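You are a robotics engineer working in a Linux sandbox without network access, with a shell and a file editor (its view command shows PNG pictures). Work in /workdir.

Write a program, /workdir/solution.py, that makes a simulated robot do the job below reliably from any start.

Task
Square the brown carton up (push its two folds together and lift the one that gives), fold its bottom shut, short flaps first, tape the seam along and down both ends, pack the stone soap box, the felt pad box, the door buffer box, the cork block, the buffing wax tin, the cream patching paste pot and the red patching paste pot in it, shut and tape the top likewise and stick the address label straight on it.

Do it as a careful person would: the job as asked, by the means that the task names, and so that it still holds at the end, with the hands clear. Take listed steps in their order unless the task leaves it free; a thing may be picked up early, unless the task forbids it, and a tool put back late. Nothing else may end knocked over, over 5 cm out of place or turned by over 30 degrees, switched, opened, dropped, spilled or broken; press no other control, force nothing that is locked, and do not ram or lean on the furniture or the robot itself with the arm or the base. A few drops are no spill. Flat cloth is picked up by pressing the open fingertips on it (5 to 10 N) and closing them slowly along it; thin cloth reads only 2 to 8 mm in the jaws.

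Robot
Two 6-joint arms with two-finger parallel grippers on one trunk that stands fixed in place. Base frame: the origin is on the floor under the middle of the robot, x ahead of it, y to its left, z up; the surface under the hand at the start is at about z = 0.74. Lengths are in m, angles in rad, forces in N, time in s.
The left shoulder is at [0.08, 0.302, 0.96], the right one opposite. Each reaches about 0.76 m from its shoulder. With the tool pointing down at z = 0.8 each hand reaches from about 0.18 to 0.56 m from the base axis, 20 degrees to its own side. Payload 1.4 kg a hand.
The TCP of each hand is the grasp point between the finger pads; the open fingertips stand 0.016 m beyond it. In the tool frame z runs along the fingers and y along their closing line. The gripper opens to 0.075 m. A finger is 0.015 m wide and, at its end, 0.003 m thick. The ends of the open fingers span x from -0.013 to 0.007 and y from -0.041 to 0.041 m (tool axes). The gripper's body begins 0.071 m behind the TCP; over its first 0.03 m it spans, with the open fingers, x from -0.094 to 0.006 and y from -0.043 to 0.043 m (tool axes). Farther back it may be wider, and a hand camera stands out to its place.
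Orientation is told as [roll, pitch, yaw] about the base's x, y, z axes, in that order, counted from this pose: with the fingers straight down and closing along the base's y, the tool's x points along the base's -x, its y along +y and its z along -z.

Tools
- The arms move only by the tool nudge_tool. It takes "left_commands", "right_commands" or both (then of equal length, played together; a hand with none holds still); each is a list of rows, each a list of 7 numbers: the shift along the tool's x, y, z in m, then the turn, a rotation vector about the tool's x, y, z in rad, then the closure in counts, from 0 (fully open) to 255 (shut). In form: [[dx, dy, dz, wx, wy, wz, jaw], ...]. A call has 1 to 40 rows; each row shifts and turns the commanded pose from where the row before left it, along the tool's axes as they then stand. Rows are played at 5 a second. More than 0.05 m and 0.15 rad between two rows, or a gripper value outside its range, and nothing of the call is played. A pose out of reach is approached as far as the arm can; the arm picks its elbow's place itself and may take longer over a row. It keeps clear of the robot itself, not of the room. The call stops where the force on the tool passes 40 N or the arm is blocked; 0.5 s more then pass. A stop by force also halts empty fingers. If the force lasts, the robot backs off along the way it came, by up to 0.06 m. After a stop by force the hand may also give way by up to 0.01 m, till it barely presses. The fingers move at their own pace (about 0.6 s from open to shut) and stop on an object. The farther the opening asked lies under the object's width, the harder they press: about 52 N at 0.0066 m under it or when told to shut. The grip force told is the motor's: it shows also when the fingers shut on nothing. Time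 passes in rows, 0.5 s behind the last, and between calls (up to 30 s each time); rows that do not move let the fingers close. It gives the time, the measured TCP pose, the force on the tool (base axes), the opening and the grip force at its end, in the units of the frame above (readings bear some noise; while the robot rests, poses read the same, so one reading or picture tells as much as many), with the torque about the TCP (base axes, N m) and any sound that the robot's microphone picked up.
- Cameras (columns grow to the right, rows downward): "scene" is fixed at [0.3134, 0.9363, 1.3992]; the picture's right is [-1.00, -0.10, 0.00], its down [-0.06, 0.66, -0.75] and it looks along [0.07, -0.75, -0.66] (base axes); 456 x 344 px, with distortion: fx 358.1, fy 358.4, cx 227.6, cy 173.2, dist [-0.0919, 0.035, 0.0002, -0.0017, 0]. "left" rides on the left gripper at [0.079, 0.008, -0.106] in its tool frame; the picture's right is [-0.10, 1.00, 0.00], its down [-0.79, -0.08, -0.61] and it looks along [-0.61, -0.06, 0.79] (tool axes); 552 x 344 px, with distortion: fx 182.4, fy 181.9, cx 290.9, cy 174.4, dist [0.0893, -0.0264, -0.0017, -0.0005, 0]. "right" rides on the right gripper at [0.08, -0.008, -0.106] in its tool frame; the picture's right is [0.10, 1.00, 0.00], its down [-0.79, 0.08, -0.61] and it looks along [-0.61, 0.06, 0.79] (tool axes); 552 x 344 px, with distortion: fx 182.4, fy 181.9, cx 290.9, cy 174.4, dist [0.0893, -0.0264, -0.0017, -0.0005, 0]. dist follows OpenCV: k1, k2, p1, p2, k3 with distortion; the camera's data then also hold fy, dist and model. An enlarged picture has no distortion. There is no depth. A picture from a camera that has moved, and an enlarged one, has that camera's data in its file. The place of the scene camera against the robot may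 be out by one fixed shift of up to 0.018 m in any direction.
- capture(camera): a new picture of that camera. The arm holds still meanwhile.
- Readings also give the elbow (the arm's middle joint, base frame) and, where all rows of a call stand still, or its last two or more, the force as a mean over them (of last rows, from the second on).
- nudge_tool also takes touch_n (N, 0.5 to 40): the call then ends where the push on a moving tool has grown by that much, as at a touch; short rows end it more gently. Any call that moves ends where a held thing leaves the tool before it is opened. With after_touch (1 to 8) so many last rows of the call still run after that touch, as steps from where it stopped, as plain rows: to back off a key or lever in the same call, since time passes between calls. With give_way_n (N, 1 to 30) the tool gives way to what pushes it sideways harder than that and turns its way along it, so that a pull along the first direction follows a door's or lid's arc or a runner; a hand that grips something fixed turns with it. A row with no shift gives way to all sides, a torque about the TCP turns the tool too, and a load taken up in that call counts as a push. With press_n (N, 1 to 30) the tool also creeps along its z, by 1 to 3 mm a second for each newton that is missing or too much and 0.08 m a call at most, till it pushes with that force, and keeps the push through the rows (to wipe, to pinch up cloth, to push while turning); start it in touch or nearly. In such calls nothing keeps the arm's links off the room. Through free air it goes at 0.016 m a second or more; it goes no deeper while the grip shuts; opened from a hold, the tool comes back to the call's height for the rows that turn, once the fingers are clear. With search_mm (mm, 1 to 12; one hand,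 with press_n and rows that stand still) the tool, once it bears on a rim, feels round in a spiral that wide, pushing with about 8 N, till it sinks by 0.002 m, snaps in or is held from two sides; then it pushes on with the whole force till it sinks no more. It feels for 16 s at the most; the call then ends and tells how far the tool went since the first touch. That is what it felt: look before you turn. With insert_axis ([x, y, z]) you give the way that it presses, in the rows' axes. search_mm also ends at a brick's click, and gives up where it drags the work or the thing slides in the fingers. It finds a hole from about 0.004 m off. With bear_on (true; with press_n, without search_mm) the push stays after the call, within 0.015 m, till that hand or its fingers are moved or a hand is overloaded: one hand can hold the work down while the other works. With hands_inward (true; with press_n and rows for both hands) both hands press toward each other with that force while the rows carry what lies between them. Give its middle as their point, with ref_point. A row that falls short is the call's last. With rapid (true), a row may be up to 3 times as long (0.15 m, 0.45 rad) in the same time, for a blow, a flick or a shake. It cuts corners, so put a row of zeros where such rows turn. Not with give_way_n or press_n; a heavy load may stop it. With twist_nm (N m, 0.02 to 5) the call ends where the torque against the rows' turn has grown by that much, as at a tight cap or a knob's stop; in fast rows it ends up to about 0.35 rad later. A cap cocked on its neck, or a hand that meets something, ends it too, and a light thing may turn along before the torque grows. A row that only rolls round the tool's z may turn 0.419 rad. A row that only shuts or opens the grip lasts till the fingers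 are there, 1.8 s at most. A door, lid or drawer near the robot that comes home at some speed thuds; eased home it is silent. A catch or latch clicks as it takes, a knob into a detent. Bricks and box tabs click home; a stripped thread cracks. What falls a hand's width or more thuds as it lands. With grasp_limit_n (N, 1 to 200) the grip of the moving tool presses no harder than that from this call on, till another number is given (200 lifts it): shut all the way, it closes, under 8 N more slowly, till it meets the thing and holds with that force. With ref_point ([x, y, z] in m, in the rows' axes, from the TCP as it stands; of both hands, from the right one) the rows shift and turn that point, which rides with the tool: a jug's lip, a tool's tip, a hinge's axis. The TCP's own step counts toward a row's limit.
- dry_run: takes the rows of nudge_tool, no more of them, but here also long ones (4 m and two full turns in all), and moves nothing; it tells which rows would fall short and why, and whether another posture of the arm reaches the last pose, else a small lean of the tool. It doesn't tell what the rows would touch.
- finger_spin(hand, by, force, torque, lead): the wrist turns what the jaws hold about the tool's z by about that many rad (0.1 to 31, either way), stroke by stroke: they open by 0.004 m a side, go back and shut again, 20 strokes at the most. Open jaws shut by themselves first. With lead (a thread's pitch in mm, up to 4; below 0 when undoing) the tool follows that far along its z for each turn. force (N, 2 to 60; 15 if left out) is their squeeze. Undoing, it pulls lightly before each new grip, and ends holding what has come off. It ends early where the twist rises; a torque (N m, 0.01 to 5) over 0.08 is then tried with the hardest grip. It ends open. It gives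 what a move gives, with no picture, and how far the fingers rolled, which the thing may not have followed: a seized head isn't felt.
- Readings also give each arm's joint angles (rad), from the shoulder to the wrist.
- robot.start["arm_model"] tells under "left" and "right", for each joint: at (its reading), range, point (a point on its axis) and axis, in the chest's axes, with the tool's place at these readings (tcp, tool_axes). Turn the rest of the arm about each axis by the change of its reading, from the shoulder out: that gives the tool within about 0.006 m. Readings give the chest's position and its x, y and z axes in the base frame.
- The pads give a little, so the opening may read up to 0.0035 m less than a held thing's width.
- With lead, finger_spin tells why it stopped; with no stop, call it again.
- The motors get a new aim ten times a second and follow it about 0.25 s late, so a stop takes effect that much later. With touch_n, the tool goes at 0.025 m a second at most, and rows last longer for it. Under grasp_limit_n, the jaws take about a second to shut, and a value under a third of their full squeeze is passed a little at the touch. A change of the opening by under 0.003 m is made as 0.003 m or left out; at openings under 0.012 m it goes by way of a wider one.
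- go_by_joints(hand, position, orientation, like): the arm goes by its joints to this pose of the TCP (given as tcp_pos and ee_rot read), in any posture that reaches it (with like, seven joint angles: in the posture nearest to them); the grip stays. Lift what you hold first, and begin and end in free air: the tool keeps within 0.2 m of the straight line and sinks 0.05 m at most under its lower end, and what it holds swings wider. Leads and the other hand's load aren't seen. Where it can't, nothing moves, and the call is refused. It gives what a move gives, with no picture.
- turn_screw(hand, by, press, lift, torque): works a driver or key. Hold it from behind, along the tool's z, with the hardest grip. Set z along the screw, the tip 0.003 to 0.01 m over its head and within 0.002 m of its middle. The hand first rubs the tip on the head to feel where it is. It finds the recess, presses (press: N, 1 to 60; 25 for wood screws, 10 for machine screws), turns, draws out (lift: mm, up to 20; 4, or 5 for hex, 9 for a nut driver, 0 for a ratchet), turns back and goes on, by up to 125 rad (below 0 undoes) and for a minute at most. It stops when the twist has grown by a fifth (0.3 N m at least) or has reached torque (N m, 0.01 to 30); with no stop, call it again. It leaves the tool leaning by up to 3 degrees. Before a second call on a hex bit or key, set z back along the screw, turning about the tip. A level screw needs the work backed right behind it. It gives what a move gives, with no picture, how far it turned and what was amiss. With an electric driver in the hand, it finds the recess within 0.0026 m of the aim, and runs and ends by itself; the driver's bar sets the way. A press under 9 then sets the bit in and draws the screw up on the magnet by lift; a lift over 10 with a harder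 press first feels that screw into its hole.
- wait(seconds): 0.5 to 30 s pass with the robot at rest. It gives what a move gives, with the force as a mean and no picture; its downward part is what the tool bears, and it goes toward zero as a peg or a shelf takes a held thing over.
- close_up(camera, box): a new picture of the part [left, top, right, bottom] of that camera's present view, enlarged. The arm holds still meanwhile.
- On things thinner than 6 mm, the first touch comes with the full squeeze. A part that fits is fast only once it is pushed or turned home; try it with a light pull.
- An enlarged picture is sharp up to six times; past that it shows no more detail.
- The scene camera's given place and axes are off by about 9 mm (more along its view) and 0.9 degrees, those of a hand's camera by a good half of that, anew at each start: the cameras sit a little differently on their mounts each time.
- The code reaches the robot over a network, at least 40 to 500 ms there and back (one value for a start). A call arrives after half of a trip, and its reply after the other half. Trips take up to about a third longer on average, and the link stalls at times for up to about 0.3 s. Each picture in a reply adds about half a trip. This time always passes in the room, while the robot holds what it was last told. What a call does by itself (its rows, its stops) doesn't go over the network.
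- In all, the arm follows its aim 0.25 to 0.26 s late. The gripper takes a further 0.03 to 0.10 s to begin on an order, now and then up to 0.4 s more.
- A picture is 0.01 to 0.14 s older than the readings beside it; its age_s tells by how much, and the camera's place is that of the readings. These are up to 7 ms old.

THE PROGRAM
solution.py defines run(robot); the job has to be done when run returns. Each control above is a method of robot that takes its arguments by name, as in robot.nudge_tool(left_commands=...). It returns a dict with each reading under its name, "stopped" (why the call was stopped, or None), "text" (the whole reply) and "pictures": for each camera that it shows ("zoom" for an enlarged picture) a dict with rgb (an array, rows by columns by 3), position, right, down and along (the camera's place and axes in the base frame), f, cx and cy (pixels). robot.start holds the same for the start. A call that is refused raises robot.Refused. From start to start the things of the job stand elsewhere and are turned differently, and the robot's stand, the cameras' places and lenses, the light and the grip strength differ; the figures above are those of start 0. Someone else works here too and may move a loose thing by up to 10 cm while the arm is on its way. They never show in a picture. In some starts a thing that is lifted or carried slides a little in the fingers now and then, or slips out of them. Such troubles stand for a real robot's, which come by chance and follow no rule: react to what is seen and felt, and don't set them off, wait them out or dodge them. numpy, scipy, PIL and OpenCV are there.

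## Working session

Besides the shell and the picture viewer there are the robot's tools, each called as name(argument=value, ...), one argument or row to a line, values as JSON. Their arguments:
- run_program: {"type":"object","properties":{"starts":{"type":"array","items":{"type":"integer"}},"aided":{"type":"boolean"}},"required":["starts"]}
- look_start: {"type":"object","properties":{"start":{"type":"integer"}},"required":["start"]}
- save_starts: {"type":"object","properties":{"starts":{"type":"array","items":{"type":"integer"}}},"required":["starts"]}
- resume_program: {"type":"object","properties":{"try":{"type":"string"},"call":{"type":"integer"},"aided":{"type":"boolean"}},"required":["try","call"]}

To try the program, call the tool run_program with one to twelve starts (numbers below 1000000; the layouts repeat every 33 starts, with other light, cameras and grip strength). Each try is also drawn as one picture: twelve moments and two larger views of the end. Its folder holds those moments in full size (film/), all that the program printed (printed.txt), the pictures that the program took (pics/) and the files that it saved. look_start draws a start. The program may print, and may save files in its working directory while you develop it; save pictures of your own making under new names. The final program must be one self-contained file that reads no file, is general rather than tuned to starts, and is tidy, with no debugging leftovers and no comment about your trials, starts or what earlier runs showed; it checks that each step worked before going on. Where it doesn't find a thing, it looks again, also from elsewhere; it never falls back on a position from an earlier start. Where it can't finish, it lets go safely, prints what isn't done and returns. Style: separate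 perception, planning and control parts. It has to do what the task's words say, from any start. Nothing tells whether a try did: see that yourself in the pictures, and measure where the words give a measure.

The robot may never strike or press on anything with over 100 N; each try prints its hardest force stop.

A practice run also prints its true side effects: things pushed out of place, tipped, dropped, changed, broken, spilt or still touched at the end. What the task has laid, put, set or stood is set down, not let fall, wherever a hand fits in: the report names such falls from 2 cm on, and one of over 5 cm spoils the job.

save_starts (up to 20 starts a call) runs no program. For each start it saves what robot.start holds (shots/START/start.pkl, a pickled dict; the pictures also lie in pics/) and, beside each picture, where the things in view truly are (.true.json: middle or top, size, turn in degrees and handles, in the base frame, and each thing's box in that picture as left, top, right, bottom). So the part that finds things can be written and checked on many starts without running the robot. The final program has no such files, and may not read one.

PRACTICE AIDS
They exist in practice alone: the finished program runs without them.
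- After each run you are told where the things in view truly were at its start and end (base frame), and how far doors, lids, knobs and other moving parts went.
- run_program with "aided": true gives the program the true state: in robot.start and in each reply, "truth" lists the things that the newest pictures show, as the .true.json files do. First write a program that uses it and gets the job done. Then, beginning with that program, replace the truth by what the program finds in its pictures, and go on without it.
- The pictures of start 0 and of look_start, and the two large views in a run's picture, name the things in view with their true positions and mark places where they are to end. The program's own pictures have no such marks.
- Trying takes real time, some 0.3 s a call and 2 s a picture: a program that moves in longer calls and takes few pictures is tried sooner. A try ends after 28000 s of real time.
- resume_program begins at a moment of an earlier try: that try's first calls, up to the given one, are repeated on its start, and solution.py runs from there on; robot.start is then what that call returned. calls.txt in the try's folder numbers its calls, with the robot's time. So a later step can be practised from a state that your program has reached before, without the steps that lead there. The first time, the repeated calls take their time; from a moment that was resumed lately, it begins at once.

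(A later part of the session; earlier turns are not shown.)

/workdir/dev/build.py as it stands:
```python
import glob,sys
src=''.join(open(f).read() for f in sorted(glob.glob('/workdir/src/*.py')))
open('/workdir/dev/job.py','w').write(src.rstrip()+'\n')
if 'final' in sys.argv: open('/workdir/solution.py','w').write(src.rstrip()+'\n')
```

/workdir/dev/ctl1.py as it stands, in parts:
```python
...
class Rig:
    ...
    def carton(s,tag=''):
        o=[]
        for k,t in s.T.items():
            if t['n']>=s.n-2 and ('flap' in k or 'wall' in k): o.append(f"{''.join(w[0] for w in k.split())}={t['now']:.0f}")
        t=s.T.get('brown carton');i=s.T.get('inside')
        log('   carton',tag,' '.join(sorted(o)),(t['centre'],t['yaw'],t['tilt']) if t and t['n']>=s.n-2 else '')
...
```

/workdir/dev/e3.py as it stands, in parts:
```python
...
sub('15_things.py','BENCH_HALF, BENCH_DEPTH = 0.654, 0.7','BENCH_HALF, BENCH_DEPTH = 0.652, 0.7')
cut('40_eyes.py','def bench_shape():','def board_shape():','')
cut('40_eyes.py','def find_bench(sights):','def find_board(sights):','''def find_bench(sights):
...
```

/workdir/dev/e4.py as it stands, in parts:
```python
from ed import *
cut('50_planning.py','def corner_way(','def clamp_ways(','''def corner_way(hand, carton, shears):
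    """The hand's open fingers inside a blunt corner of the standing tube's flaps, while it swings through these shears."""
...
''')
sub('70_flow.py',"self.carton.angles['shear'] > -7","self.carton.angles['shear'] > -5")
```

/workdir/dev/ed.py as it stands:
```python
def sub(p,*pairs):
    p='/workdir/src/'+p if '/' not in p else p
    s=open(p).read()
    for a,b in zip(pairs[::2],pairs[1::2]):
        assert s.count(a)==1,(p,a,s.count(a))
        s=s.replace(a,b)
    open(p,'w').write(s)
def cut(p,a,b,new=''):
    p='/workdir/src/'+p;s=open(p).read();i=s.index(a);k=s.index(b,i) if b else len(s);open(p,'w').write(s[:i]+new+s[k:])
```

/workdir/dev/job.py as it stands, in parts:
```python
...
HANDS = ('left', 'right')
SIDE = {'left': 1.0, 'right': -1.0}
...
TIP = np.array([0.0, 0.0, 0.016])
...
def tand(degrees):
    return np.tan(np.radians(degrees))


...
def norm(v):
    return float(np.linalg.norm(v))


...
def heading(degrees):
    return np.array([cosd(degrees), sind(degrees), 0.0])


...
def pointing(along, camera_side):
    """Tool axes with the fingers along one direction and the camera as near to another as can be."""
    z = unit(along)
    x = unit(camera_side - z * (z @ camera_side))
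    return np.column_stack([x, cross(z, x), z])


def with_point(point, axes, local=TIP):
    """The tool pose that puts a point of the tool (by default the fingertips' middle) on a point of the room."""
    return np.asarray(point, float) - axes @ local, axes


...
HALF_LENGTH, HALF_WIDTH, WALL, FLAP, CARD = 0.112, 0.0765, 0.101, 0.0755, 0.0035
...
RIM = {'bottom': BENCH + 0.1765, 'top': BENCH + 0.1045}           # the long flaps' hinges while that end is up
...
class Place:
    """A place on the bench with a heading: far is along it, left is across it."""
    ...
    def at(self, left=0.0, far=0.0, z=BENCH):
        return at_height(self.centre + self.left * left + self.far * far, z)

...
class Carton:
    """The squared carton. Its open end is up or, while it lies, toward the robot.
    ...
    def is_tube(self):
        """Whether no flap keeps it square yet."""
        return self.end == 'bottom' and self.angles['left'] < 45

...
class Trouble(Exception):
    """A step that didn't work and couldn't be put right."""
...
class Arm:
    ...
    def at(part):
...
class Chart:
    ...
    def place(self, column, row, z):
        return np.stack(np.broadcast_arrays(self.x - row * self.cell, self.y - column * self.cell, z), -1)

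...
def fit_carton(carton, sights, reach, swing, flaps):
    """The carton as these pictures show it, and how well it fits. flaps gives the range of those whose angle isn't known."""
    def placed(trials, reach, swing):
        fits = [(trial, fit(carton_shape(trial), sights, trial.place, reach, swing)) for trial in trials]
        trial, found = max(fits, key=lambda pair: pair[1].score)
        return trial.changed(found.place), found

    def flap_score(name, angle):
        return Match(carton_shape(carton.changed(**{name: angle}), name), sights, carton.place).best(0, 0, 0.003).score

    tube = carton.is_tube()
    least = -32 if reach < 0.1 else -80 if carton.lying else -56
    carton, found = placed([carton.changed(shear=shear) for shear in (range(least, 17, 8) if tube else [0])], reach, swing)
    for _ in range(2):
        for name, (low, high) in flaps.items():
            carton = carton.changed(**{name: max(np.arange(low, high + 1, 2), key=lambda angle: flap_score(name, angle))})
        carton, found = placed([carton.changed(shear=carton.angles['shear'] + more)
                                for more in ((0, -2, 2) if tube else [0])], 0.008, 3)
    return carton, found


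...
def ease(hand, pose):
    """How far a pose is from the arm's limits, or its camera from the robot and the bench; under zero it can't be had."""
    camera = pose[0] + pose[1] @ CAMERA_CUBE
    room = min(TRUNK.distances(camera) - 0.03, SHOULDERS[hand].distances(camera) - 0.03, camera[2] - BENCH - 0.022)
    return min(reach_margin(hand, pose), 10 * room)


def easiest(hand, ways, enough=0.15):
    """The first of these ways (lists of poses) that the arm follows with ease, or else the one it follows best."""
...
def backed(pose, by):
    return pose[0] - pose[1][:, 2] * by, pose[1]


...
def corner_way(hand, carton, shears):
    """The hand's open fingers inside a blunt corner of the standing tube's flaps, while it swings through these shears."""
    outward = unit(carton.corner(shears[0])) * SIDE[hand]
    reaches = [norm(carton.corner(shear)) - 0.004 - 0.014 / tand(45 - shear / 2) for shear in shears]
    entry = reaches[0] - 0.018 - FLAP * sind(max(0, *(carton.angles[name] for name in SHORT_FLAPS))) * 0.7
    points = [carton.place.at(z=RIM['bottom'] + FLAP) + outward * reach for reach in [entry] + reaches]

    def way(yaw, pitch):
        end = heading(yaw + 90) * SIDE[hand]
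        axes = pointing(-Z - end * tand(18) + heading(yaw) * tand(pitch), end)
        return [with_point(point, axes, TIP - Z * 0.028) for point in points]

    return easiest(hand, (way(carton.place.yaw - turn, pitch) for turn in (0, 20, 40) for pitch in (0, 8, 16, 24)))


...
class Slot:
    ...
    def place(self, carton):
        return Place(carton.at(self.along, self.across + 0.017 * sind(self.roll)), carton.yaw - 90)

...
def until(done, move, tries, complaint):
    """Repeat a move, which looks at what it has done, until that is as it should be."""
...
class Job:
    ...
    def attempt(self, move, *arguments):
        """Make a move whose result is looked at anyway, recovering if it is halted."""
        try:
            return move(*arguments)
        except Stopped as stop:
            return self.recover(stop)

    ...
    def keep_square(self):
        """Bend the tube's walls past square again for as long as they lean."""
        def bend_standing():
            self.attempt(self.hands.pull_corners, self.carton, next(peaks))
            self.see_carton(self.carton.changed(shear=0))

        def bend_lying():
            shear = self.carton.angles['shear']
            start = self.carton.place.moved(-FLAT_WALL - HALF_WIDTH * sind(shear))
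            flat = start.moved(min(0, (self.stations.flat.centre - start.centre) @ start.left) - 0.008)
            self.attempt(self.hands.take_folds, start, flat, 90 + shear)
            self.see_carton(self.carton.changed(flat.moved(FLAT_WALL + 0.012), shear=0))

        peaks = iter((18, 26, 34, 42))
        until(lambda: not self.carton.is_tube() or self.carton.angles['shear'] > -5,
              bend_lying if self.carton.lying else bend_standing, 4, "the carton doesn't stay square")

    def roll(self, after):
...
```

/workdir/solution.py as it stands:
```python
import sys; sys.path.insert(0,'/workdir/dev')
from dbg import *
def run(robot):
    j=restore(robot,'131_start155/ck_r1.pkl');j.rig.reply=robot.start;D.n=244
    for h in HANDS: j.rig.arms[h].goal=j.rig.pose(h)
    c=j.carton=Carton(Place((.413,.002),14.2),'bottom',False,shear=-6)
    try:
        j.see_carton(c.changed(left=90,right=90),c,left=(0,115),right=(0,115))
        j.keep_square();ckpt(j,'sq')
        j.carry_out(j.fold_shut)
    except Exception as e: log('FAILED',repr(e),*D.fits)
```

```bash
cd /workdir/dev; cat > e5.py <<'EOF'
from ed import *
sub('50_planning.py','''    points = [carton.place.at(z=RIM['bottom'] + FLAP) + outward * reach for reach in [entry] + reaches]
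''','''    points = [carton.place.at(z=RIM['bottom'] + FLAP) + outward * reach for reach in [entry] + reaches]
    lean = np.interp(entry, [0.055, 0.09], [40, 18])                  # the hands have to keep off each other
''','''        axes = pointing(-Z - end * tand(18) + heading(yaw) * tand(pitch), end)
''','''        axes = pointing(-Z - end * tand(lean) + heading(yaw) * tand(pitch), end)
''')
sub('40_eyes.py',"least = -32 if reach < 0.1 else -80 if carton.lying else -56","least = -80 if carton.lying and reach > 0.1 else -48")
EOF
PYTHONPATH=.:$PYTHONPATH python3 e5.py && python3 build.py; python3 - <<'EOF'
from job import *
for yaw in(-10,14,35,57,70):
  for sh in(-6,-20,-40,-52):
    cc=Carton(Place((.44,.025),yaw),'bottom',False,shear=sh,left=12)
    W=[corner_way(h,cc,np.linspace(sh,18,12)) for h in HANDS]
    print(yaw,sh,[round(min(ease(h,p) for p in w),2) for h,w in zip(HANDS,W)],[round(norm(backed(W[0][0],b)[0]-backed(W[1][0],b)[0]),3) for b in(0,.1)],end=' | ')
  print()
EOF
```

```text
-10 -6 [0.27, 0.41] [0.161, 0.214] | -10 -20 [0.25, 0.58] [0.131, 0.207] | -10 -40 [0.25, 0.76] [0.084, 0.185] | -10 -52 [0.26, 0.73] [0.056, 0.161] | 
14 -6 [0.18, 0.17] [0.159, 0.224] | 14 -20 [0.32, 0.24] [0.129, 0.216] | 14 -40 [0.47, 0.32] [0.082, 0.192] | 14 -52 [0.47, 0.29] [0.054, 0.166] | 
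35 -6 [0.45, 0.29] [0.158, 0.234] | 35 -20 [0.64, 0.21] [0.127, 0.224] | 35 -40 [0.83, 0.19] [0.08, 0.196] | 35 -52 [0.84, 0.18] [0.052, 0.169] | 
57 -6 [0.55, 0.21] [0.158, 0.231] | 57 -20 [0.77, 0.2] [0.127, 0.219] | 57 -40 [1.0, 0.22] [0.08, 0.194] | 57 -52 [0.99, 0.21] [0.051, 0.166] | 
70 -6 [0.56, 0.19] [0.159, 0.224] | 70 -20 [0.76, 0.3] [0.128, 0.216] | 70 -40 [0.98, 0.21] [0.08, 0.19] | 70 -52 [0.97, 0.21] [0.051, 0.161] | 
```

resume_program(
  try="128_start155",
  call=244,
  aided=true,
)

```text
start 155: the program ran to its end; ended at 752 s after 39 calls; force stops 0; side effects: none; picture: runs/133_start155/film.png
truly, at the start (base frame, m): stone soap box middle [0.344, 0.462, 0.754], turned -29.0 degrees; brown carton inside top [0.44, 0.155, 0.818], turned -90.0 degrees; felt pad box middle [0.49, 0.51, 0.756], turned 140.0 degrees; door buffer box middle [0.671, 0.221, 0.752], turned 13.0 degrees; cork block middle [0.662, 0.002, 0.753], turned 145.0 degrees; buffing wax tin middle [0.456, 0.381, 0.755], turned -111.0 degrees; patching paste pot middle [0.62, 0.431, 0.76], turned -41.0 degrees; patching paste pot middle [0.502, 0.306, 0.76], turned 99.0 degrees; address label middle [0.56, -0.365, 0.815], turned -90.0 degrees; brown carton back bottom flap middle [0.396, 0.005, 0.751], turned to 0.0 degrees (shut 90.0, open 0.0); brown carton front bottom flap middle [0.396, 0.155, 0.742], turned to 0.0 degrees (shut 90.0, open 0.0); brown carton left bottom flap middle [0.4, 0.19, 0.748], turned to 0.0 degrees (shut 90.0, open 0.0); brown carton back wall middle [0.485, 0.005, 0.751], turned to 178.0 degrees (shut 90.0, open 0.0); brown carton left wall middle [0.485, 0.19, 0.748], turned to 2.0 degrees (shut 90.0, open 0.0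); brown carton back top flap middle [0.574, 0.005, 0.751], turned to 0.0 degrees (shut 90.0, open 0.0); brown carton front top flap middle [0.574, 0.155, 0.742], turned to 0.0 degrees (shut 90.0, open 0.0)
truly, at the end (base frame, m): brown carton middle [0.38, 0.001, 0.866], turned -49.0 degrees; stone soap box middle [0.344, 0.462, 0.754], turned -29.0 degrees; brown carton inside top [0.437, 0.052, 0.911], turned -49.0 degrees; felt pad box middle [0.49, 0.51, 0.756], turned 140.0 degrees; door buffer box middle [0.373, 0.361, 0.752], turned 11.0 degrees; cork block middle [0.514, 0.42, 0.753], turned 35.0 degrees; buffing wax tin middle [0.454, 0.38, 0.755], turned -111.0 degrees; patching paste pot middle [0.62, 0.431, 0.76], turned -41.0 degrees; patching paste pot middle [0.505, 0.303, 0.76], turned 100.0 degrees; address label middle [0.56, -0.365, 0.815], turned -90.0 degrees; brown carton left bottom flap middle [0.372, 0.125, 0.951], turned to 8.3 degrees (shut 90.0, open 0.0); brown carton left wall middle [0.368, 0.13, 0.866], turned to 84.0 degrees (shut 90.0, open 0.0); brown carton front bottom flap middle [0.374, -0.004, 0.955], turned to -11.2 degrees (shut 90.0, open 0.0); brown carton back bottom flap middle [0.505, 0.091, 0.955], turned to -1.5 degrees (shut 90.0, open 0.0); brown carton left top flap middle [0.369, 0.129, 0.782], turned to 1.1 degrees (shut 90.0, open 0.0); brown carton right bottom flap middle [0.516, -0.039, 0.951], turned to -1.5 degrees (shut 90.0, open 0.0)
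truly, parts that move: brown carton back bottom flap turns from 90 (shut) to 0 (open) degrees: 0 at the start, -5.5 to 0 on the way, -1.5 at the end; brown carton front bottom flap turns from 90 (shut) to 0 (open) degrees: 0 at the start, -12.9 to 0 on the way, -11.2 at the end; brown carton left bottom flap turns from 90 (shut) to 0 (open) degrees: 0 at the start, 0 to 11.8 on the way, 8.3 at the end; brown carton back wall turns from 90 (shut) to 0 (open) degrees: 178 at the start, 95.6 to 178 on the way, 98.3 at the end; brown carton left wall turns from 90 (shut) to 0 (open) degrees: 2 at the start, 2 to 105.2 on the way, 84 at the end; brown carton back top flap turns from 90 (shut) to 0 (open) degrees: 0 at the start, 0 to 0 on the way, 0 at the end; brown carton front top flap turns from 90 (shut) to 0 (open) degrees: 0 at the start, 0 to 0 on the way, 0 at the end; brown carton left top flap turns from 90 (shut) to 0 (open) degrees: 1.1 at the start, 1.1 to 1.1 on the way, 1.1 at the end
```

```bash
cd /workdir; cut -c1-220 runs/133_start155/log.txt | head -30
```

```text
#247 t=614 see<run bottom  (436,27,56.3) s-38 l12 r8 0.39/e0.37/v0.84 0.42/e0.39/v0.88 0.38/e0.37/v0.84 0.59/e0.58/v0.89 err(48,14,1.0) W=49.9 fbf=-11 lbf=12 rbf=4 |[363, 1, 866] y-33 t90
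#256 t=661 see<bend_standing bottom  (439,30,50.1) s-10 l12 r8 0.60/e0.56/v0.90 err(10,-6,-2.8) W=84.4 fbf=-11 lbf=8 |[376, -25, 866] y-43 t90
#265 t=691 see<bend_standing bottom  (438,36,47.8) s-8 l12 r8 0.59/e0.55/v0.86 err(8,-4,-1.5) W=84.0 fbf=-11 lbf=8 |[377, -17, 866] y-44 t90
#274 t=720 see<bend_standing bottom  (445,38,47.7) s-14 l12 r8 0.56/e0.50/v0.90 err(13,-10,-5.3) W=81.7 fbf=-11 lbf=8 |[372, -12, 866] y-48 t90
#283 t=750 see<bend_standing bottom  (447,47,43.5) s-8 l12 r8 0.59/e0.53/v0.86 err(7,-4,-2.2) W=84.0 fbf=-11 lbf=8 |[382, -1, 866] y-49 t90
FAILED Trouble("the carton doesn't stay square")
```

```bash
cd /workdir/dev; cat > e6.py <<'EOF'
from ed import *
sub('50_planning.py','0.014 / tand(45 - shear / 2) for shear in shears]','0.014 / tand(45 - min(shear, 0) / 2) for shear in shears]',
'''    points = [carton.place.at(z=RIM['bottom'] + FLAP) + outward * reach for reach in [entry] + reaches]
    lean = np.interp(entry, [0.055, 0.09], [40, 18])                  # the hands have to keep off each other

    def way(yaw, pitch):
        end = heading(yaw + 90) * SIDE[hand]
        axes = pointing(-Z - end * tand(lean) + heading(yaw) * tand(pitch), end)
        return [with_point(point, axes, TIP - Z * 0.028) for point in points]

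    return easiest(hand, (way(carton.place.yaw - turn, pitch) for turn in (0, 20, 40) for pitch in (0, 8, 16, 24)))
''','''
    def pose(reach, yaw, pitch):
        end, lean = heading(yaw + 90) * SIDE[hand], np.interp(reach, [0.055, 0.09], [40, 18])      # keeps the hands apart
        axes = pointing(-Z - end * tand(lean) + heading(yaw) * tand(pitch), end)
        return with_point(carton.place.at(z=RIM['bottom'] + FLAP) + outward * reach, axes, TIP - Z * 0.028)

    return easiest(hand, ([pose(reach, carton.place.yaw - turn, pitch) for reach in [entry] + reaches]
                          for turn in (0, 20, 40) for pitch in (0, 8, 16, 24)))
''')
sub('70_flow.py','''        peaks = iter((18, 26, 34, 42))
        until(lambda: not self.carton.is_tube() or self.carton.angles['shear'] > -5,
              bend_lying if self.carton.lying else bend_standing, 4, "the carton doesn't stay square")
''','''        def leans(degrees):
            return self.carton.is_tube() and self.carton.angles['shear'] < -degrees

        for peak in (16, 24, 32, 40):
            if leans(5):
                bend_lying() if self.carton.lying else bend_standing(peak)
        if leans(15):
            raise Trouble("the carton doesn't stay square")
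''','''        def bend_standing():
            self.attempt(self.hands.pull_corners, self.carton, next(peaks))''','''        def bend_standing(peak):
            self.attempt(self.hands.pull_corners, self.carton, peak)''')
sub('70_flow.py','''            if leans(5):
                bend_lying() if self.carton.lying else bend_standing(peak)
''','''            if not leans(5):
                return
            if self.carton.lying:
                bend_lying()
            else:
                bend_standing(peak)
''')
EOF
PYTHONPATH=.:$PYTHONPATH python3 e6.py && python3 build.py; grep -n "def line" -A10 ../src/20_control.py; grep -n "def through" -A8 ../src/20_control.py; python3 - <<'EOF'
from job import *
for yaw in(14,35,57):
  for sh in(-6,-40):
    cc=Carton(Place((.44,.025),yaw),'bottom',False,shear=sh,left=12)
    W=[corner_way(h,cc,np.linspace(sh,32,12)) for h in HANDS]
    print(yaw,sh,[round(min(ease(h,p) for p in w),2) for h,w in zip(HANDS,W)],[round(norm(backed(W[0][0],b)[0]-backed(W[1][0],b)[0]),3) for b in(0,.1)],round(max(Rotation.from_matrix(a[1].T@b[1]).magnitude() for a,b in zip(W[0][1:],W[0][2:])),3),end=' | ')
  print()
EOF
cd ..; sed -i 's/j.carry_out(j.fold_shut)/j.fold(SHORT_FLAPS,(j.stations.fold,0.03,9),peak=151,seconds=20,rest=90,enough=78)/' solution.py
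```

```text
167:    def line(self, pose, step=0.03, turn=0.11, rows=1, **changes):
168-        pose = np.asarray(pose[0], float), pose[1]
169-        rows = max(rows, int(np.ceil(norm(pose[0] - self.pose[0]) / step)),
170-                   int(np.ceil(angle_between(pose[1], self.pose[1]) / turn)))
171-        return self.through([between(self.pose, pose, (i + 1) / rows) for i in range(rows)], **changes)
172-
173-    def by(self, shift, **options):
174-        return self.line(shifted(self.pose, shift), **options)
175-
176-    def hold(self, rows=1, **changes):
177-        return self.through([self.pose] * rows, **changes)
157:    def through(self, poses, opening=None, push=None):
158-        """Rows at these poses, over which the push changes evenly; a new opening is asked for at once."""
159-        first = self.push
160-        self.opening = self.opening if opening is None else opening
161-        self.push = first if push is None else np.asarray(push, float)
162-        for i, pose in enumerate(poses):
163-            self.rows.append((pose, self.opening, first + (self.push - first) * (i + 1) / len(poses)))
164-        self.pose = poses[-1]
165-        return self
14 -6 [0.32, 0.17] [0.16, 0.219] 0.0 | 14 -40 [0.26, 0.16] [0.083, 0.189] 0.084 | 
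35 -6 [0.36, 0.28] [0.158, 0.234] 0.0 | 35 -40 [0.32, 0.29] [0.08, 0.198] 0.084 | 
57 -6 [0.47, 0.21] [0.158, 0.231] 0.0 | 57 -40 [0.44, 0.17] [0.079, 0.197] 0.084 | 
```

resume_program(
  try="128_start155",
  call=244,
  aided=true,
)

```text
start 155: the program ran to its end; ended at 986 s after 106 calls; force stops 0; side effects: none; picture: runs/134_start155/film.png
truly, at the start (base frame, m): stone soap box middle [0.344, 0.462, 0.754], turned -29.0 degrees; brown carton inside top [0.44, 0.155, 0.818], turned -90.0 degrees; felt pad box middle [0.49, 0.51, 0.756], turned 140.0 degrees; door buffer box middle [0.671, 0.221, 0.752], turned 13.0 degrees; cork block middle [0.662, 0.002, 0.753], turned 145.0 degrees; buffing wax tin middle [0.456, 0.381, 0.755], turned -111.0 degrees; patching paste pot middle [0.62, 0.431, 0.76], turned -41.0 degrees; patching paste pot middle [0.502, 0.306, 0.76], turned 99.0 degrees; address label middle [0.56, -0.365, 0.815], turned -90.0 degrees; brown carton back bottom flap middle [0.396, 0.005, 0.751], turned to 0.0 degrees (shut 90.0, open 0.0); brown carton front bottom flap middle [0.396, 0.155, 0.742], turned to 0.0 degrees (shut 90.0, open 0.0); brown carton left bottom flap middle [0.4, 0.19, 0.748], turned to 0.0 degrees (shut 90.0, open 0.0); brown carton back wall middle [0.485, 0.005, 0.751], turned to 178.0 degrees (shut 90.0, open 0.0); brown carton left wall middle [0.485, 0.19, 0.748], turned to 2.0 degrees (shut 90.0, open 0.0); brown carton back top flap middle [0.574, 0.005, 0.751], turned to 0.0 degrees (shut 90.0, open 0.0); brown carton front top flap middle [0.574, 0.155, 0.742], turned to 0.0 degrees (shut 90.0, open 0.0)
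truly, at the end (base frame, m): brown carton middle [0.373, -0.031, 0.866], turned -56.0 degrees; stone soap box middle [0.344, 0.462, 0.754], turned -29.0 degrees; felt pad box middle [0.49, 0.51, 0.756], turned 140.0 degrees; door buffer box middle [0.373, 0.361, 0.752], turned 11.0 degrees; cork block middle [0.514, 0.42, 0.753], turned 35.0 degrees; buffing wax tin middle [0.454, 0.38, 0.755], turned -111.0 degrees; patching paste pot middle [0.62, 0.431, 0.76], turned -41.0 degrees; patching paste pot middle [0.505, 0.303, 0.76], turned 100.0 degrees; address label middle [0.56, -0.365, 0.815], turned -90.0 degrees; brown carton left bottom flap middle [0.376, 0.104, 0.951], turned to 0.4 degrees (shut 90.0, open 0.0); brown carton front bottom flap middle [0.367, -0.035, 0.954], turned to -11.2 degrees (shut 90.0, open 0.0); brown carton left wall middle [0.376, 0.104, 0.866], turned to 89.6 degrees (shut 90.0, open 0.0); brown carton right bottom flap middle [0.5, -0.083, 0.951], turned to -1.5 degrees (shut 90.0, open 0.0); brown carton back bottom flap middle [0.502, 0.054, 0.955], turned to -1.5 degrees (shut 90.0, open 0.0); brown carton left top flap middle [0.376, 0.104, 0.781], turned to 0.9 degrees (shut 90.0, open 0.0); brown carton right wall middle [0.5, -0.082, 0.866], turned to 89.6 degrees (shut 90.0, open 0.0)
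truly, parts that move: brown carton back bottom flap turns from 90 (shut) to 0 (open) degrees: 0 at the start, -9.3 to 0 on the way, -1.5 at the end; brown carton front bottom flap turns from 90 (shut) to 0 (open) degrees: 0 at the start, -23.1 to 0 on the way, -11.2 at the end; brown carton left bottom flap turns from 90 (shut) to 0 (open) degrees: 0 at the start, -4.5 to 23.3 on the way, 0.4 at the end; brown carton back wall turns from 90 (shut) to 0 (open) degrees: 178 at the start, 92.7 to 178 on the way, 94.6 at the end; brown carton left wall turns from 90 (shut) to 0 (open) degrees: 2 at the start, 2 to 119.4 on the way, 89.6 at the end; brown carton back top flap turns from 90 (shut) to 0 (open) degrees: 0 at the start, 0 to 0 on the way, 0 at the end; brown carton front top flap turns from 90 (shut) to 0 (open) degrees: 0 at the start, 0 to 0 on the way, 0 at the end; brown carton left top flap turns from 90 (shut) to 0 (open) degrees: 1.1 at the start, 0.9 to 1.1 on the way, 0.9 at the end
```

```bash
cd /workdir; cut -c1-220 runs/134_start155/log.txt | head -30
```

```text
#247 t=614 see<run bottom  (436,27,56.3) s-38 l12 r8 0.39/e0.38/v0.83 0.42/e0.39/v0.88 0.38/e0.37/v0.84 0.59/e0.58/v0.89 err(48,14,1.0) W=49.9 fbf=-11 lbf=12 rbf=4 |[363, 1, 866] y-33 t90
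#256 t=659 see<bend_standing bottom  (434,32,48.0) s-8 l12 r8 0.63/e0.59/v0.88 err(9,-3,-0.7) W=84.7 fbf=-11 lbf=8 |[374, -21, 866] y-43 t90
#265 t=689 see<bend_standing bottom  (434,39,48.4) s-8 l12 r8 0.61/e0.54/v0.88 err(8,-6,-2.1) W=84.5 fbf=-11 lbf=8 |[372, -15, 866] y-44 t90
#274 t=719 see<bend_standing bottom  (433,39,45.3) s-8 l12 r8 0.57/e0.52/v0.90 err(8,-3,-1.0) W=82.4 fbf=-11 lbf=7 |[370, -10, 866] y-46 t90
#283 t=748 see<bend_standing bottom  (442,53,47.0) s-8 l12 r8 0.57/e0.50/v0.85 err(5,-12,-4.6) fbf=-11 lbf=4 |[374, -4, 866] y-48 t90
CKPT sq call 283 t 748.5
#288 squeeze -0.2 W=86.1 lbf=4 
#295 t=796 see<slide bottom  (413,-9,7.6) s2 l12 r8 0.51/e0.42/v0.81 0.37/e0.38/v0.77 0.52/e0.44/v0.80 0.52/e0.43/v0.80 0.59/e0.56/v0.86 0.46/e0.44/v0.88 err(10,1,1.7) fbf=-11 lbf=4 |[337, -11, 866] y-81 t90
#314 t=851 see<bend bottom  (434,-11,48.8) s-40 l10 r4 0.35/e0.32/v0.82 0.49/e0.45/v0.85 0.45/e0.39/v0.84 0.59/e0.55/v0.90 err(49,16,0.6) W=49.0 fbf=-11 lbf=10 |[358, -25, 866] y-41 t90
#323 t=895 see<bend_standing bottom  (432,-4,40.2) s-8 l10 r4 0.56/e0.54/v0.91 err(9,-1,-0.9) W=82.2 fbf=-11 lbf=7 |[366, -46, 866] y-51 t90
#332 t=925 see<bend_standing bottom  (434,3,39.6) s-8 l10 r4 0.55/e0.51/v0.92 err(9,-3,-1.3) W=82.4 fbf=-11 lbf=7 |[366, -39, 866] y-52 t90
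#341 t=955 see<bend_standing bottom  (437,8,38.5) s-6 l10 r4 0.55/e0.52/v0.92 err(6,-4,-2.2) W=85.4 fbf=-11 lbf=5 |[369, -35, 866] y-54 t90
#350 t=984 see<bend_standing bottom  (462,27,48.5) s-16 l10 r4 0.52/e0.47/v0.86 err(6,-29,-14.2) fbf=-11 |[375, -33, 866] y-56 t90
FAILED Trouble("the carton doesn't stay square")
```

```bash
cd /workdir/dev; cat > e7.py <<'EOF'
from ed import *
sub('40_eyes.py',"least = -80 if carton.lying and reach > 0.1 else -48","least = -32 if reach < 0.1 else -80 if carton.lying else -56")
EOF
PYTHONPATH=.:$PYTHONPATH python3 e7.py && python3 build.py && python3 build.py final; cd ..; cp solution.py dev/final_v2.py; python3 -m pyflakes solution.py 2>&1 | head; python3 -c "import solution"; awk 'length>130' solution.py | wc -l; diff dev/final_v1.py solution.py | grep '^>'
```

```text
python3.13: No module named pyflakes
0
> BENCH_HALF, BENCH_DEPTH = 0.652, 0.7
> BOARD_LENGTH, BOARD_LEAN, BOARD_TOP = 0.42, 0.135, BENCH + 0.265
>         """How far points lie inside its edges."""
>         offsets = points - self.at(0, BENCH_DEPTH / 2)
>         return np.minimum(BENCH_DEPTH / 2 - np.abs(offsets @ self.far), BENCH_HALF - np.abs(offsets @ self.left))
> def from_above(sights, picture_of, chart, z):
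>     """A picture of each sight, all laid on a chart at that height and blended; and which cells were seen at all."""
>     points, total, weights = chart.points(z), 0, 0
>         weight = sight.sharpness(points)[..., None]
>         total, weights = total + weight * np.atleast_3d(sight.view.sample(points, picture_of(sight))), weights + weight
>     return np.float32(total / np.maximum(weights, 1e-3)).squeeze(), weights.squeeze() > 0
>         likeness = from_above(sights, lambda sight: sight.likeness(self.colour), chart, self.z)[0] / 255
>     least = -32 if reach < 0.1 else -80 if carton.lying else -56
>     """The bench, by its whole outline as seen from above: the floor before it may have much the same colour."""
>     chart = Chart((0.04, 1.16), (-0.88, 0.88), 0.005)
>     colours, seen = from_above(sights, Sight.colours, chart, BENCH)
>     colours, seen = cv2.GaussianBlur(colours, (0, 0), 1), cv2.erode(seen.astype(np.uint8), np.ones((5, 5)))
>     steep = [np.linalg.norm(np.gradient(colours, axis=axis) / [3, 1, 1], axis=2) for axis in (0, 1)]
>     strengths = [np.maximum(steep[axis] - steep[1 - axis], 0) for axis in (0, 1)]
>     edges = [np.float32(seen * strength / (strength + 0.03)) for strength in strengths]
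>     outlines = ([(far, left) for far in (0, BENCH_DEPTH) for left in np.linspace(-BENCH_HALF, BENCH_HALF, 65)],
>                 [(far, left) for far in np.linspace(0, BENCH_DEPTH, 35) for left in (-BENCH_HALF, BENCH_HALF)])
>     middles = np.array([(x, y) for x in np.arange(0.13, 0.39, chart.cell) for y in np.arange(-0.14, 0.14, chart.cell)])
> 
>     def score(edge, outline, yaw):
>         cells = ([chart.x, chart.y] - middles[:, None] - outline @ about_z(rad(yaw))[:2, :2].T) / chart.cell
>         return cv2.remap(edge, np.float32(cells[..., ::-1]), None, cv2.INTER_LINEAR).mean(1)
> 
>     yaws = np.arange(-4, 4.1, 0.5)
>     scores = np.array([sum(score(edge, outline, yaw) for edge, outline in zip(edges, outlines)) for yaw in yaws])
>     i, k = np.unravel_index(scores.argmax(), scores.shape)
>     return Bench(middles[k], yaws[i])
>     outward = unit(carton.corner(shears[0])) * SIDE[hand]
>     reaches = [norm(carton.corner(shear)) - 0.004 - 0.014 / tand(45 - min(shear, 0) / 2) for shear in shears]
>     entry = reaches[0] - 0.018 - FLAP * sind(max(0, *(carton.angles[name] for name in SHORT_FLAPS))) * 0.7
> 
>     def pose(reach, yaw, pitch):
>         end, lean = heading(yaw + 90) * SIDE[hand], np.interp(reach, [0.055, 0.09], [40, 18])      # keeps the hands apart
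>         axes = pointing(-Z - end * tand(lean) + heading(yaw) * tand(pitch), end)
>         return with_point(carton.place.at(z=RIM['bottom'] + FLAP) + outward * reach, axes, TIP - Z * 0.028)
>     return easiest(hand, ([pose(reach, carton.place.yaw - turn, pitch) for reach in [entry] + reaches]
>                           for turn in (0, 20, 40) for pitch in (0, 8, 16, 24)))
>             for reach, swing in ((0.035, 14), (0.13, 55)):
>         def bend_standing(peak):
>             self.attempt(self.hands.pull_corners, self.carton, peak)
>         def leans(degrees):
>             return self.carton.is_tube() and self.carton.angles['shear'] < -degrees
> 
>         for peak in (16, 24, 32, 40):
>             if not leans(5):
>                 return
>             if self.carton.lying:
>                 bend_lying()
>             else:
>                 bend_standing(peak)
>         if leans(15):
>             raise Trouble("the carton doesn't stay square")
>             bent = self.carton.changed(**dict.fromkeys(flaps, rest))
>             expected = [bent, self.carton] if self.carton.is_tube() else [bent]          # a tube may shear instead
>             self.see_carton(*expected, **dict.fromkeys(flaps, (min(rest - 25, 0), max(rest + 25, 0))))
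```

run_program(
  starts=[158,159,160,161,162,163,164,165,166,167],
)

```text
start 158: the program ran to its end; ended at 1176 s after 540 calls; force stops 0; side effects: none; picture: runs/135_start158/film.png
truly, at the start (base frame, m): brown carton middle [0.482, 0.172, 0.742], turned -79.0 degrees; stone soap box middle [0.424, 0.471, 0.754], turned -107.0 degrees; brown carton inside top [0.438, 0.164, 0.818], turned -79.0 degrees; felt pad box middle [0.643, 0.578, 0.756], turned 151.0 degrees; door buffer box middle [0.765, 0.362, 0.752], turned -149.0 degrees; cork block middle [0.695, 0.274, 0.753], turned -109.0 degrees; buffing wax tin middle [0.423, 0.36, 0.755], turned -133.0 degrees; patching paste pot middle [0.543, 0.387, 0.76], turned 120.0 degrees; patching paste pot middle [0.687, 0.196, 0.76], turned 70.0 degrees; address label middle [0.669, -0.354, 0.815], turned -74.0 degrees; brown carton back bottom flap middle [0.422, 0.008, 0.751], turned to 0.0 degrees (shut 90.0, open 0.0); brown carton left bottom flap middle [0.392, 0.191, 0.748], turned to 0.0 degrees (shut 90.0, open 0.0); brown carton front bottom flap middle [0.395, 0.156, 0.742], turned to 0.0 degrees (shut 90.0, open 0.0); brown carton left wall middle [0.476, 0.207, 0.748], turned to 2.0 degrees (shut 90.0, open 0.0); brown carton back wall middle [0.51, 0.025, 0.751], turned to 178.0 degrees (shut 90.0, open 0.0); brown carton left top flap middle [0.559, 0.222, 0.748], turned to 0.0 degrees (shut 90.0, open 0.0)
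truly, at the end (base frame, m): brown carton middle [0.531, 0.054, 0.792], turned -92.0 degrees; stone soap box middle [0.421, -0.003, 0.761], turned 86.0 degrees; brown carton inside top [0.454, 0.057, 0.748], turned -92.0 degrees; felt pad box middle [0.415, 0.067, 0.762], turned 86.0 degrees; door buffer box middle [0.49, 0.123, 0.76], turned 86.0 degrees; cork block middle [0.496, -0.013, 0.76], turned -171.0 degrees; buffing wax tin middle [0.498, 0.062, 0.758], turned 130.0 degrees; patching paste pot middle [0.414, 0.068, 0.798], turned 13.0 degrees; patching paste pot middle [0.492, 0.062, 0.793], turned -9.0 degrees; address label middle [0.418, 0.059, 0.845], turned -2.0 degrees; brown carton left top flap middle [0.458, 0.127, 0.838], turned to 91.5 degrees (shut 90.0, open 0.0); brown carton left wall middle [0.458, 0.165, 0.792], turned to 87.7 degrees (shut 90.0, open 0.0); brown carton back top flap middle [0.415, 0.052, 0.843], turned to 90.0 degrees (shut 90.0, open 0.0); brown carton front top flap middle [0.492, 0.055, 0.843], turned to 90.3 degrees (shut 90.0, open 0.0); brown carton left bottom flap middle [0.458, 0.127, 0.745], turned to 89.7 degrees (shut 90.0, open 0.0); brown carton back wall middle [0.377, 0.054, 0.792], turned to 92.3 degrees (shut 90.0, open 0.0)
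truly, parts that move: brown carton back bottom flap turns from 90 (shut) to 0 (open) degrees: 0 at the start, 0 to 90.4 on the way, 90 at the end; brown carton left bottom flap turns from 90 (shut) to 0 (open) degrees: 0 at the start, 0 to 152.6 on the way, 89.7 at the end; brown carton front bottom flap turns from 90 (shut) to 0 (open) degrees: 0 at the start, 0 to 90.4 on the way, 90 at the end; brown carton left wall turns from 90 (shut) to 0 (open) degrees: 2 at the start, 2 to 135 on the way, 87.7 at the end; brown carton back wall turns from 90 (shut) to 0 (open) degrees: 178 at the start, 45 to 178 on the way, 92.3 at the end; brown carton left top flap turns from 90 (shut) to 0 (open) degrees: 0 at the start, -86.5 to 150.9 on the way, 91.5 at the end; brown carton front top flap turns from 90 (shut) to 0 (open) degrees: 0 at the start, -0.4 to 90.4 on the way, 90.3 at the end; brown carton right bottom flap turns from 90 (shut) to 0 (open) degrees: -0 at the start, -0 to 149.7 on the way, 89.7 at the end
Done at 58 s: find the things.
Done at 133 s: make room.
Done at 207 s: square the carton up.
Done at 241 s: stand it up.
Done at 348 s: fold its bottom shut.
Done at 443 s: tape the bottom.
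Done at 489 s: turn it over.
Done at 811 s: pack it.
Done at 960 s: fold its top shut.
Done at 1060 s: tape the top.
Done at 1101 s: put the tape gun back.
Done at 1170 s: stick the label on.

start 159: the program ran to its end; ended at 1076 s after 480 calls; force stops 0; side effects: none; picture: runs/135_start159/film.png
truly, at the start (base frame, m): brown carton middle [0.291, 0.113, 0.742], turned -83.0 degrees; stone soap box middle [0.261, 0.385, 0.754], turned 4.0 degrees; brown carton inside top [0.247, 0.107, 0.818], turned -83.0 degrees; felt pad box middle [0.371, 0.475, 0.756], turned -180.0 degrees; door buffer box middle [0.573, 0.276, 0.752], turned -149.0 degrees; cork block middle [0.47, 0.251, 0.753], turned 97.0 degrees; buffing wax tin middle [0.277, 0.286, 0.755], turned 90.0 degrees; patching paste pot middle [0.429, 0.345, 0.76], turned 127.0 degrees; patching paste pot middle [0.54, 0.44, 0.76], turned -111.0 degrees; address label middle [0.5, -0.427, 0.815], turned -83.0 degrees; brown carton back wall middle [0.31, -0.036, 0.751], turned to 178.0 degrees (shut 90.0, open 0.0); brown carton back bottom flap middle [0.222, -0.047, 0.751], turned to 0.0 degrees (shut 90.0, open 0.0); brown carton right wall middle [0.314, -0.071, 0.744], turned to 2.0 degrees (shut 90.0, open 0.0); brown carton right bottom flap middle [0.23, -0.082, 0.744], turned to -0.0 degrees (shut 90.0, open 0.0); brown carton front bottom flap middle [0.203, 0.102, 0.742], turned to 0.0 degrees (shut 90.0, open 0.0); brown carton left wall middle [0.287, 0.147, 0.748], turned to 2.0 degrees (shut 90.0, open 0.0)
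truly, at the end (base frame, m): brown carton middle [0.516, 0.046, 0.792], turned -94.0 degrees; stone soap box middle [0.398, -0.017, 0.761], turned -100.0 degrees; brown carton inside top [0.439, 0.051, 0.748], turned -94.0 degrees; felt pad box middle [0.399, 0.067, 0.762], turned 85.0 degrees; door buffer box middle [0.476, 0.119, 0.76], turned 88.0 degrees; cork block middle [0.474, -0.018, 0.76], turned 7.0 degrees; buffing wax tin middle [0.476, 0.051, 0.758], turned 49.0 degrees; patching paste pot middle [0.399, 0.056, 0.797], turned 24.0 degrees; patching paste pot middle [0.476, 0.053, 0.793], turned 144.0 degrees; address label middle [0.405, 0.057, 0.845], turned -3.0 degrees; red tape gun middle [0.407, -0.271, 0.769], turned 7.0 degrees; brown carton back top flap middle [0.4, 0.05, 0.843], turned to 90.2 degrees (shut 90.0, open 0.0); label feeder middle [0.526, -0.424, 0.777], turned -83.0 degrees; brown carton front top flap middle [0.478, 0.048, 0.843], turned to 90.3 degrees (shut 90.0, open 0.0); brown carton left bottom flap middle [0.444, 0.123, 0.745], turned to 89.7 degrees (shut 90.0, open 0.0); brown carton back wall middle [0.362, 0.052, 0.792], turned to 91.3 degrees (shut 90.0, open 0.0)
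truly, parts that move: brown carton back wall turns from 90 (shut) to 0 (open) degrees: 178 at the start, 45 to 178 on the way, 91.3 at the end; brown carton back bottom flap turns from 90 (shut) to 0 (open) degrees: 0 at the start, 0 to 90.5 on the way, 90 at the end; brown carton right wall turns from 90 (shut) to 0 (open) degrees: 2 at the start, 2 to 135 on the way, 88.7 at the end; brown carton right bottom flap turns from 90 (shut) to 0 (open) degrees: -0 at the start, -0 to 152.8 on the way, 89.7 at the end; brown carton front bottom flap turns from 90 (shut) to 0 (open) degrees: 0 at the start, 0 to 90.5 on the way, 90 at the end; brown carton left wall turns from 90 (shut) to 0 (open) degrees: 2 at the start, 2 to 135 on the way, 88.7 at the end; brown carton left top flap turns from 90 (shut) to 0 (open) degrees: 0 at the start, -89.1 to 150.8 on the way, 91.4 at the end; brown carton front top flap turns from 90 (shut) to 0 (open) degrees: 0 at the start, 0 to 90.4 on the way, 90.3 at the end
Done at 107 s: find the things.
Done at 133 s: make room.
Done at 207 s: square the carton up.
Done at 237 s: stand it up.
Done at 346 s: fold its bottom shut.
Done at 444 s: tape the bottom.
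Done at 491 s: turn it over.
Done at 758 s: pack it.
Done at 864 s: fold its top shut.
Done at 959 s: tape the top.
Done at 999 s: put the tape gun back.
Done at 1070 s: stick the label on.

start 160: the program ran to its end; ended at 1049 s after 501 calls; force stops 0; side effects: none; picture: runs/135_start160/film.png
truly, at the start (base frame, m): brown carton middle [0.457, 0.034, 0.742], turned -92.0 degrees; stone soap box middle [0.465, 0.424, 0.754], turned -6.0 degrees; brown carton inside top [0.413, 0.036, 0.818], turned -92.0 degrees; felt pad box middle [0.693, 0.205, 0.756], turned 85.0 degrees; door buffer box middle [0.577, 0.347, 0.752], turned -100.0 degrees; cork block middle [0.603, 0.216, 0.753], turned 33.0 degrees; buffing wax tin middle [0.35, 0.339, 0.755], turned 5.0 degrees; patching paste pot middle [0.642, 0.424, 0.76], turned -74.0 degrees; patching paste pot middle [0.5, 0.271, 0.76], turned -121.0 degrees; address label middle [0.572, -0.505, 0.815], turned -78.0 degrees; brown carton back bottom flap middle [0.362, -0.112, 0.751], turned to 0.0 degrees (shut 90.0, open 0.0); brown carton front bottom flap middle [0.368, 0.037, 0.742], turned to 0.0 degrees (shut 90.0, open 0.0); brown carton left bottom flap middle [0.374, 0.072, 0.748], turned to 0.0 degrees (shut 90.0, open 0.0); brown carton right bottom flap middle [0.365, -0.148, 0.744], turned to -0.0 degrees (shut 90.0, open 0.0); brown carton back wall middle [0.451, -0.116, 0.751], turned to 178.0 degrees (shut 90.0, open 0.0); brown carton left wall middle [0.459, 0.069, 0.748], turned to 2.0 degrees (shut 90.0, open 0.0)
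truly, at the end (base frame, m): brown carton middle [0.512, 0.072, 0.792], turned -89.0 degrees; stone soap box middle [0.4, 0.006, 0.761], turned -94.0 degrees; brown carton inside top [0.435, 0.07, 0.748], turned -89.0 degrees; felt pad box middle [0.394, 0.083, 0.762], turned -89.0 degrees; door buffer box middle [0.465, 0.143, 0.76], turned -92.0 degrees; cork block middle [0.475, 0.001, 0.76], turned 10.0 degrees; buffing wax tin middle [0.47, 0.076, 0.758], turned -90.0 degrees; patching paste pot middle [0.395, 0.077, 0.797], turned 180.0 degrees; patching paste pot middle [0.471, 0.075, 0.793], turned 159.0 degrees; address label middle [0.398, 0.075, 0.845], turned 1.0 degrees; red tape gun middle [0.509, -0.32, 0.769], turned 7.0 degrees; brown carton back top flap middle [0.397, 0.069, 0.843], turned to 90.2 degrees (shut 90.0, open 0.0); brown carton front top flap middle [0.474, 0.071, 0.843], turned to 90.3 degrees (shut 90.0, open 0.0); brown carton left bottom flap middle [0.434, 0.144, 0.745], turned to 89.7 degrees (shut 90.0, open 0.0); brown carton back wall middle [0.359, 0.068, 0.792], turned to 90.3 degrees (shut 90.0, open 0.0); brown carton right wall middle [0.437, -0.042, 0.792], turned to 89.7 degrees (shut 90.0, open 0.0)
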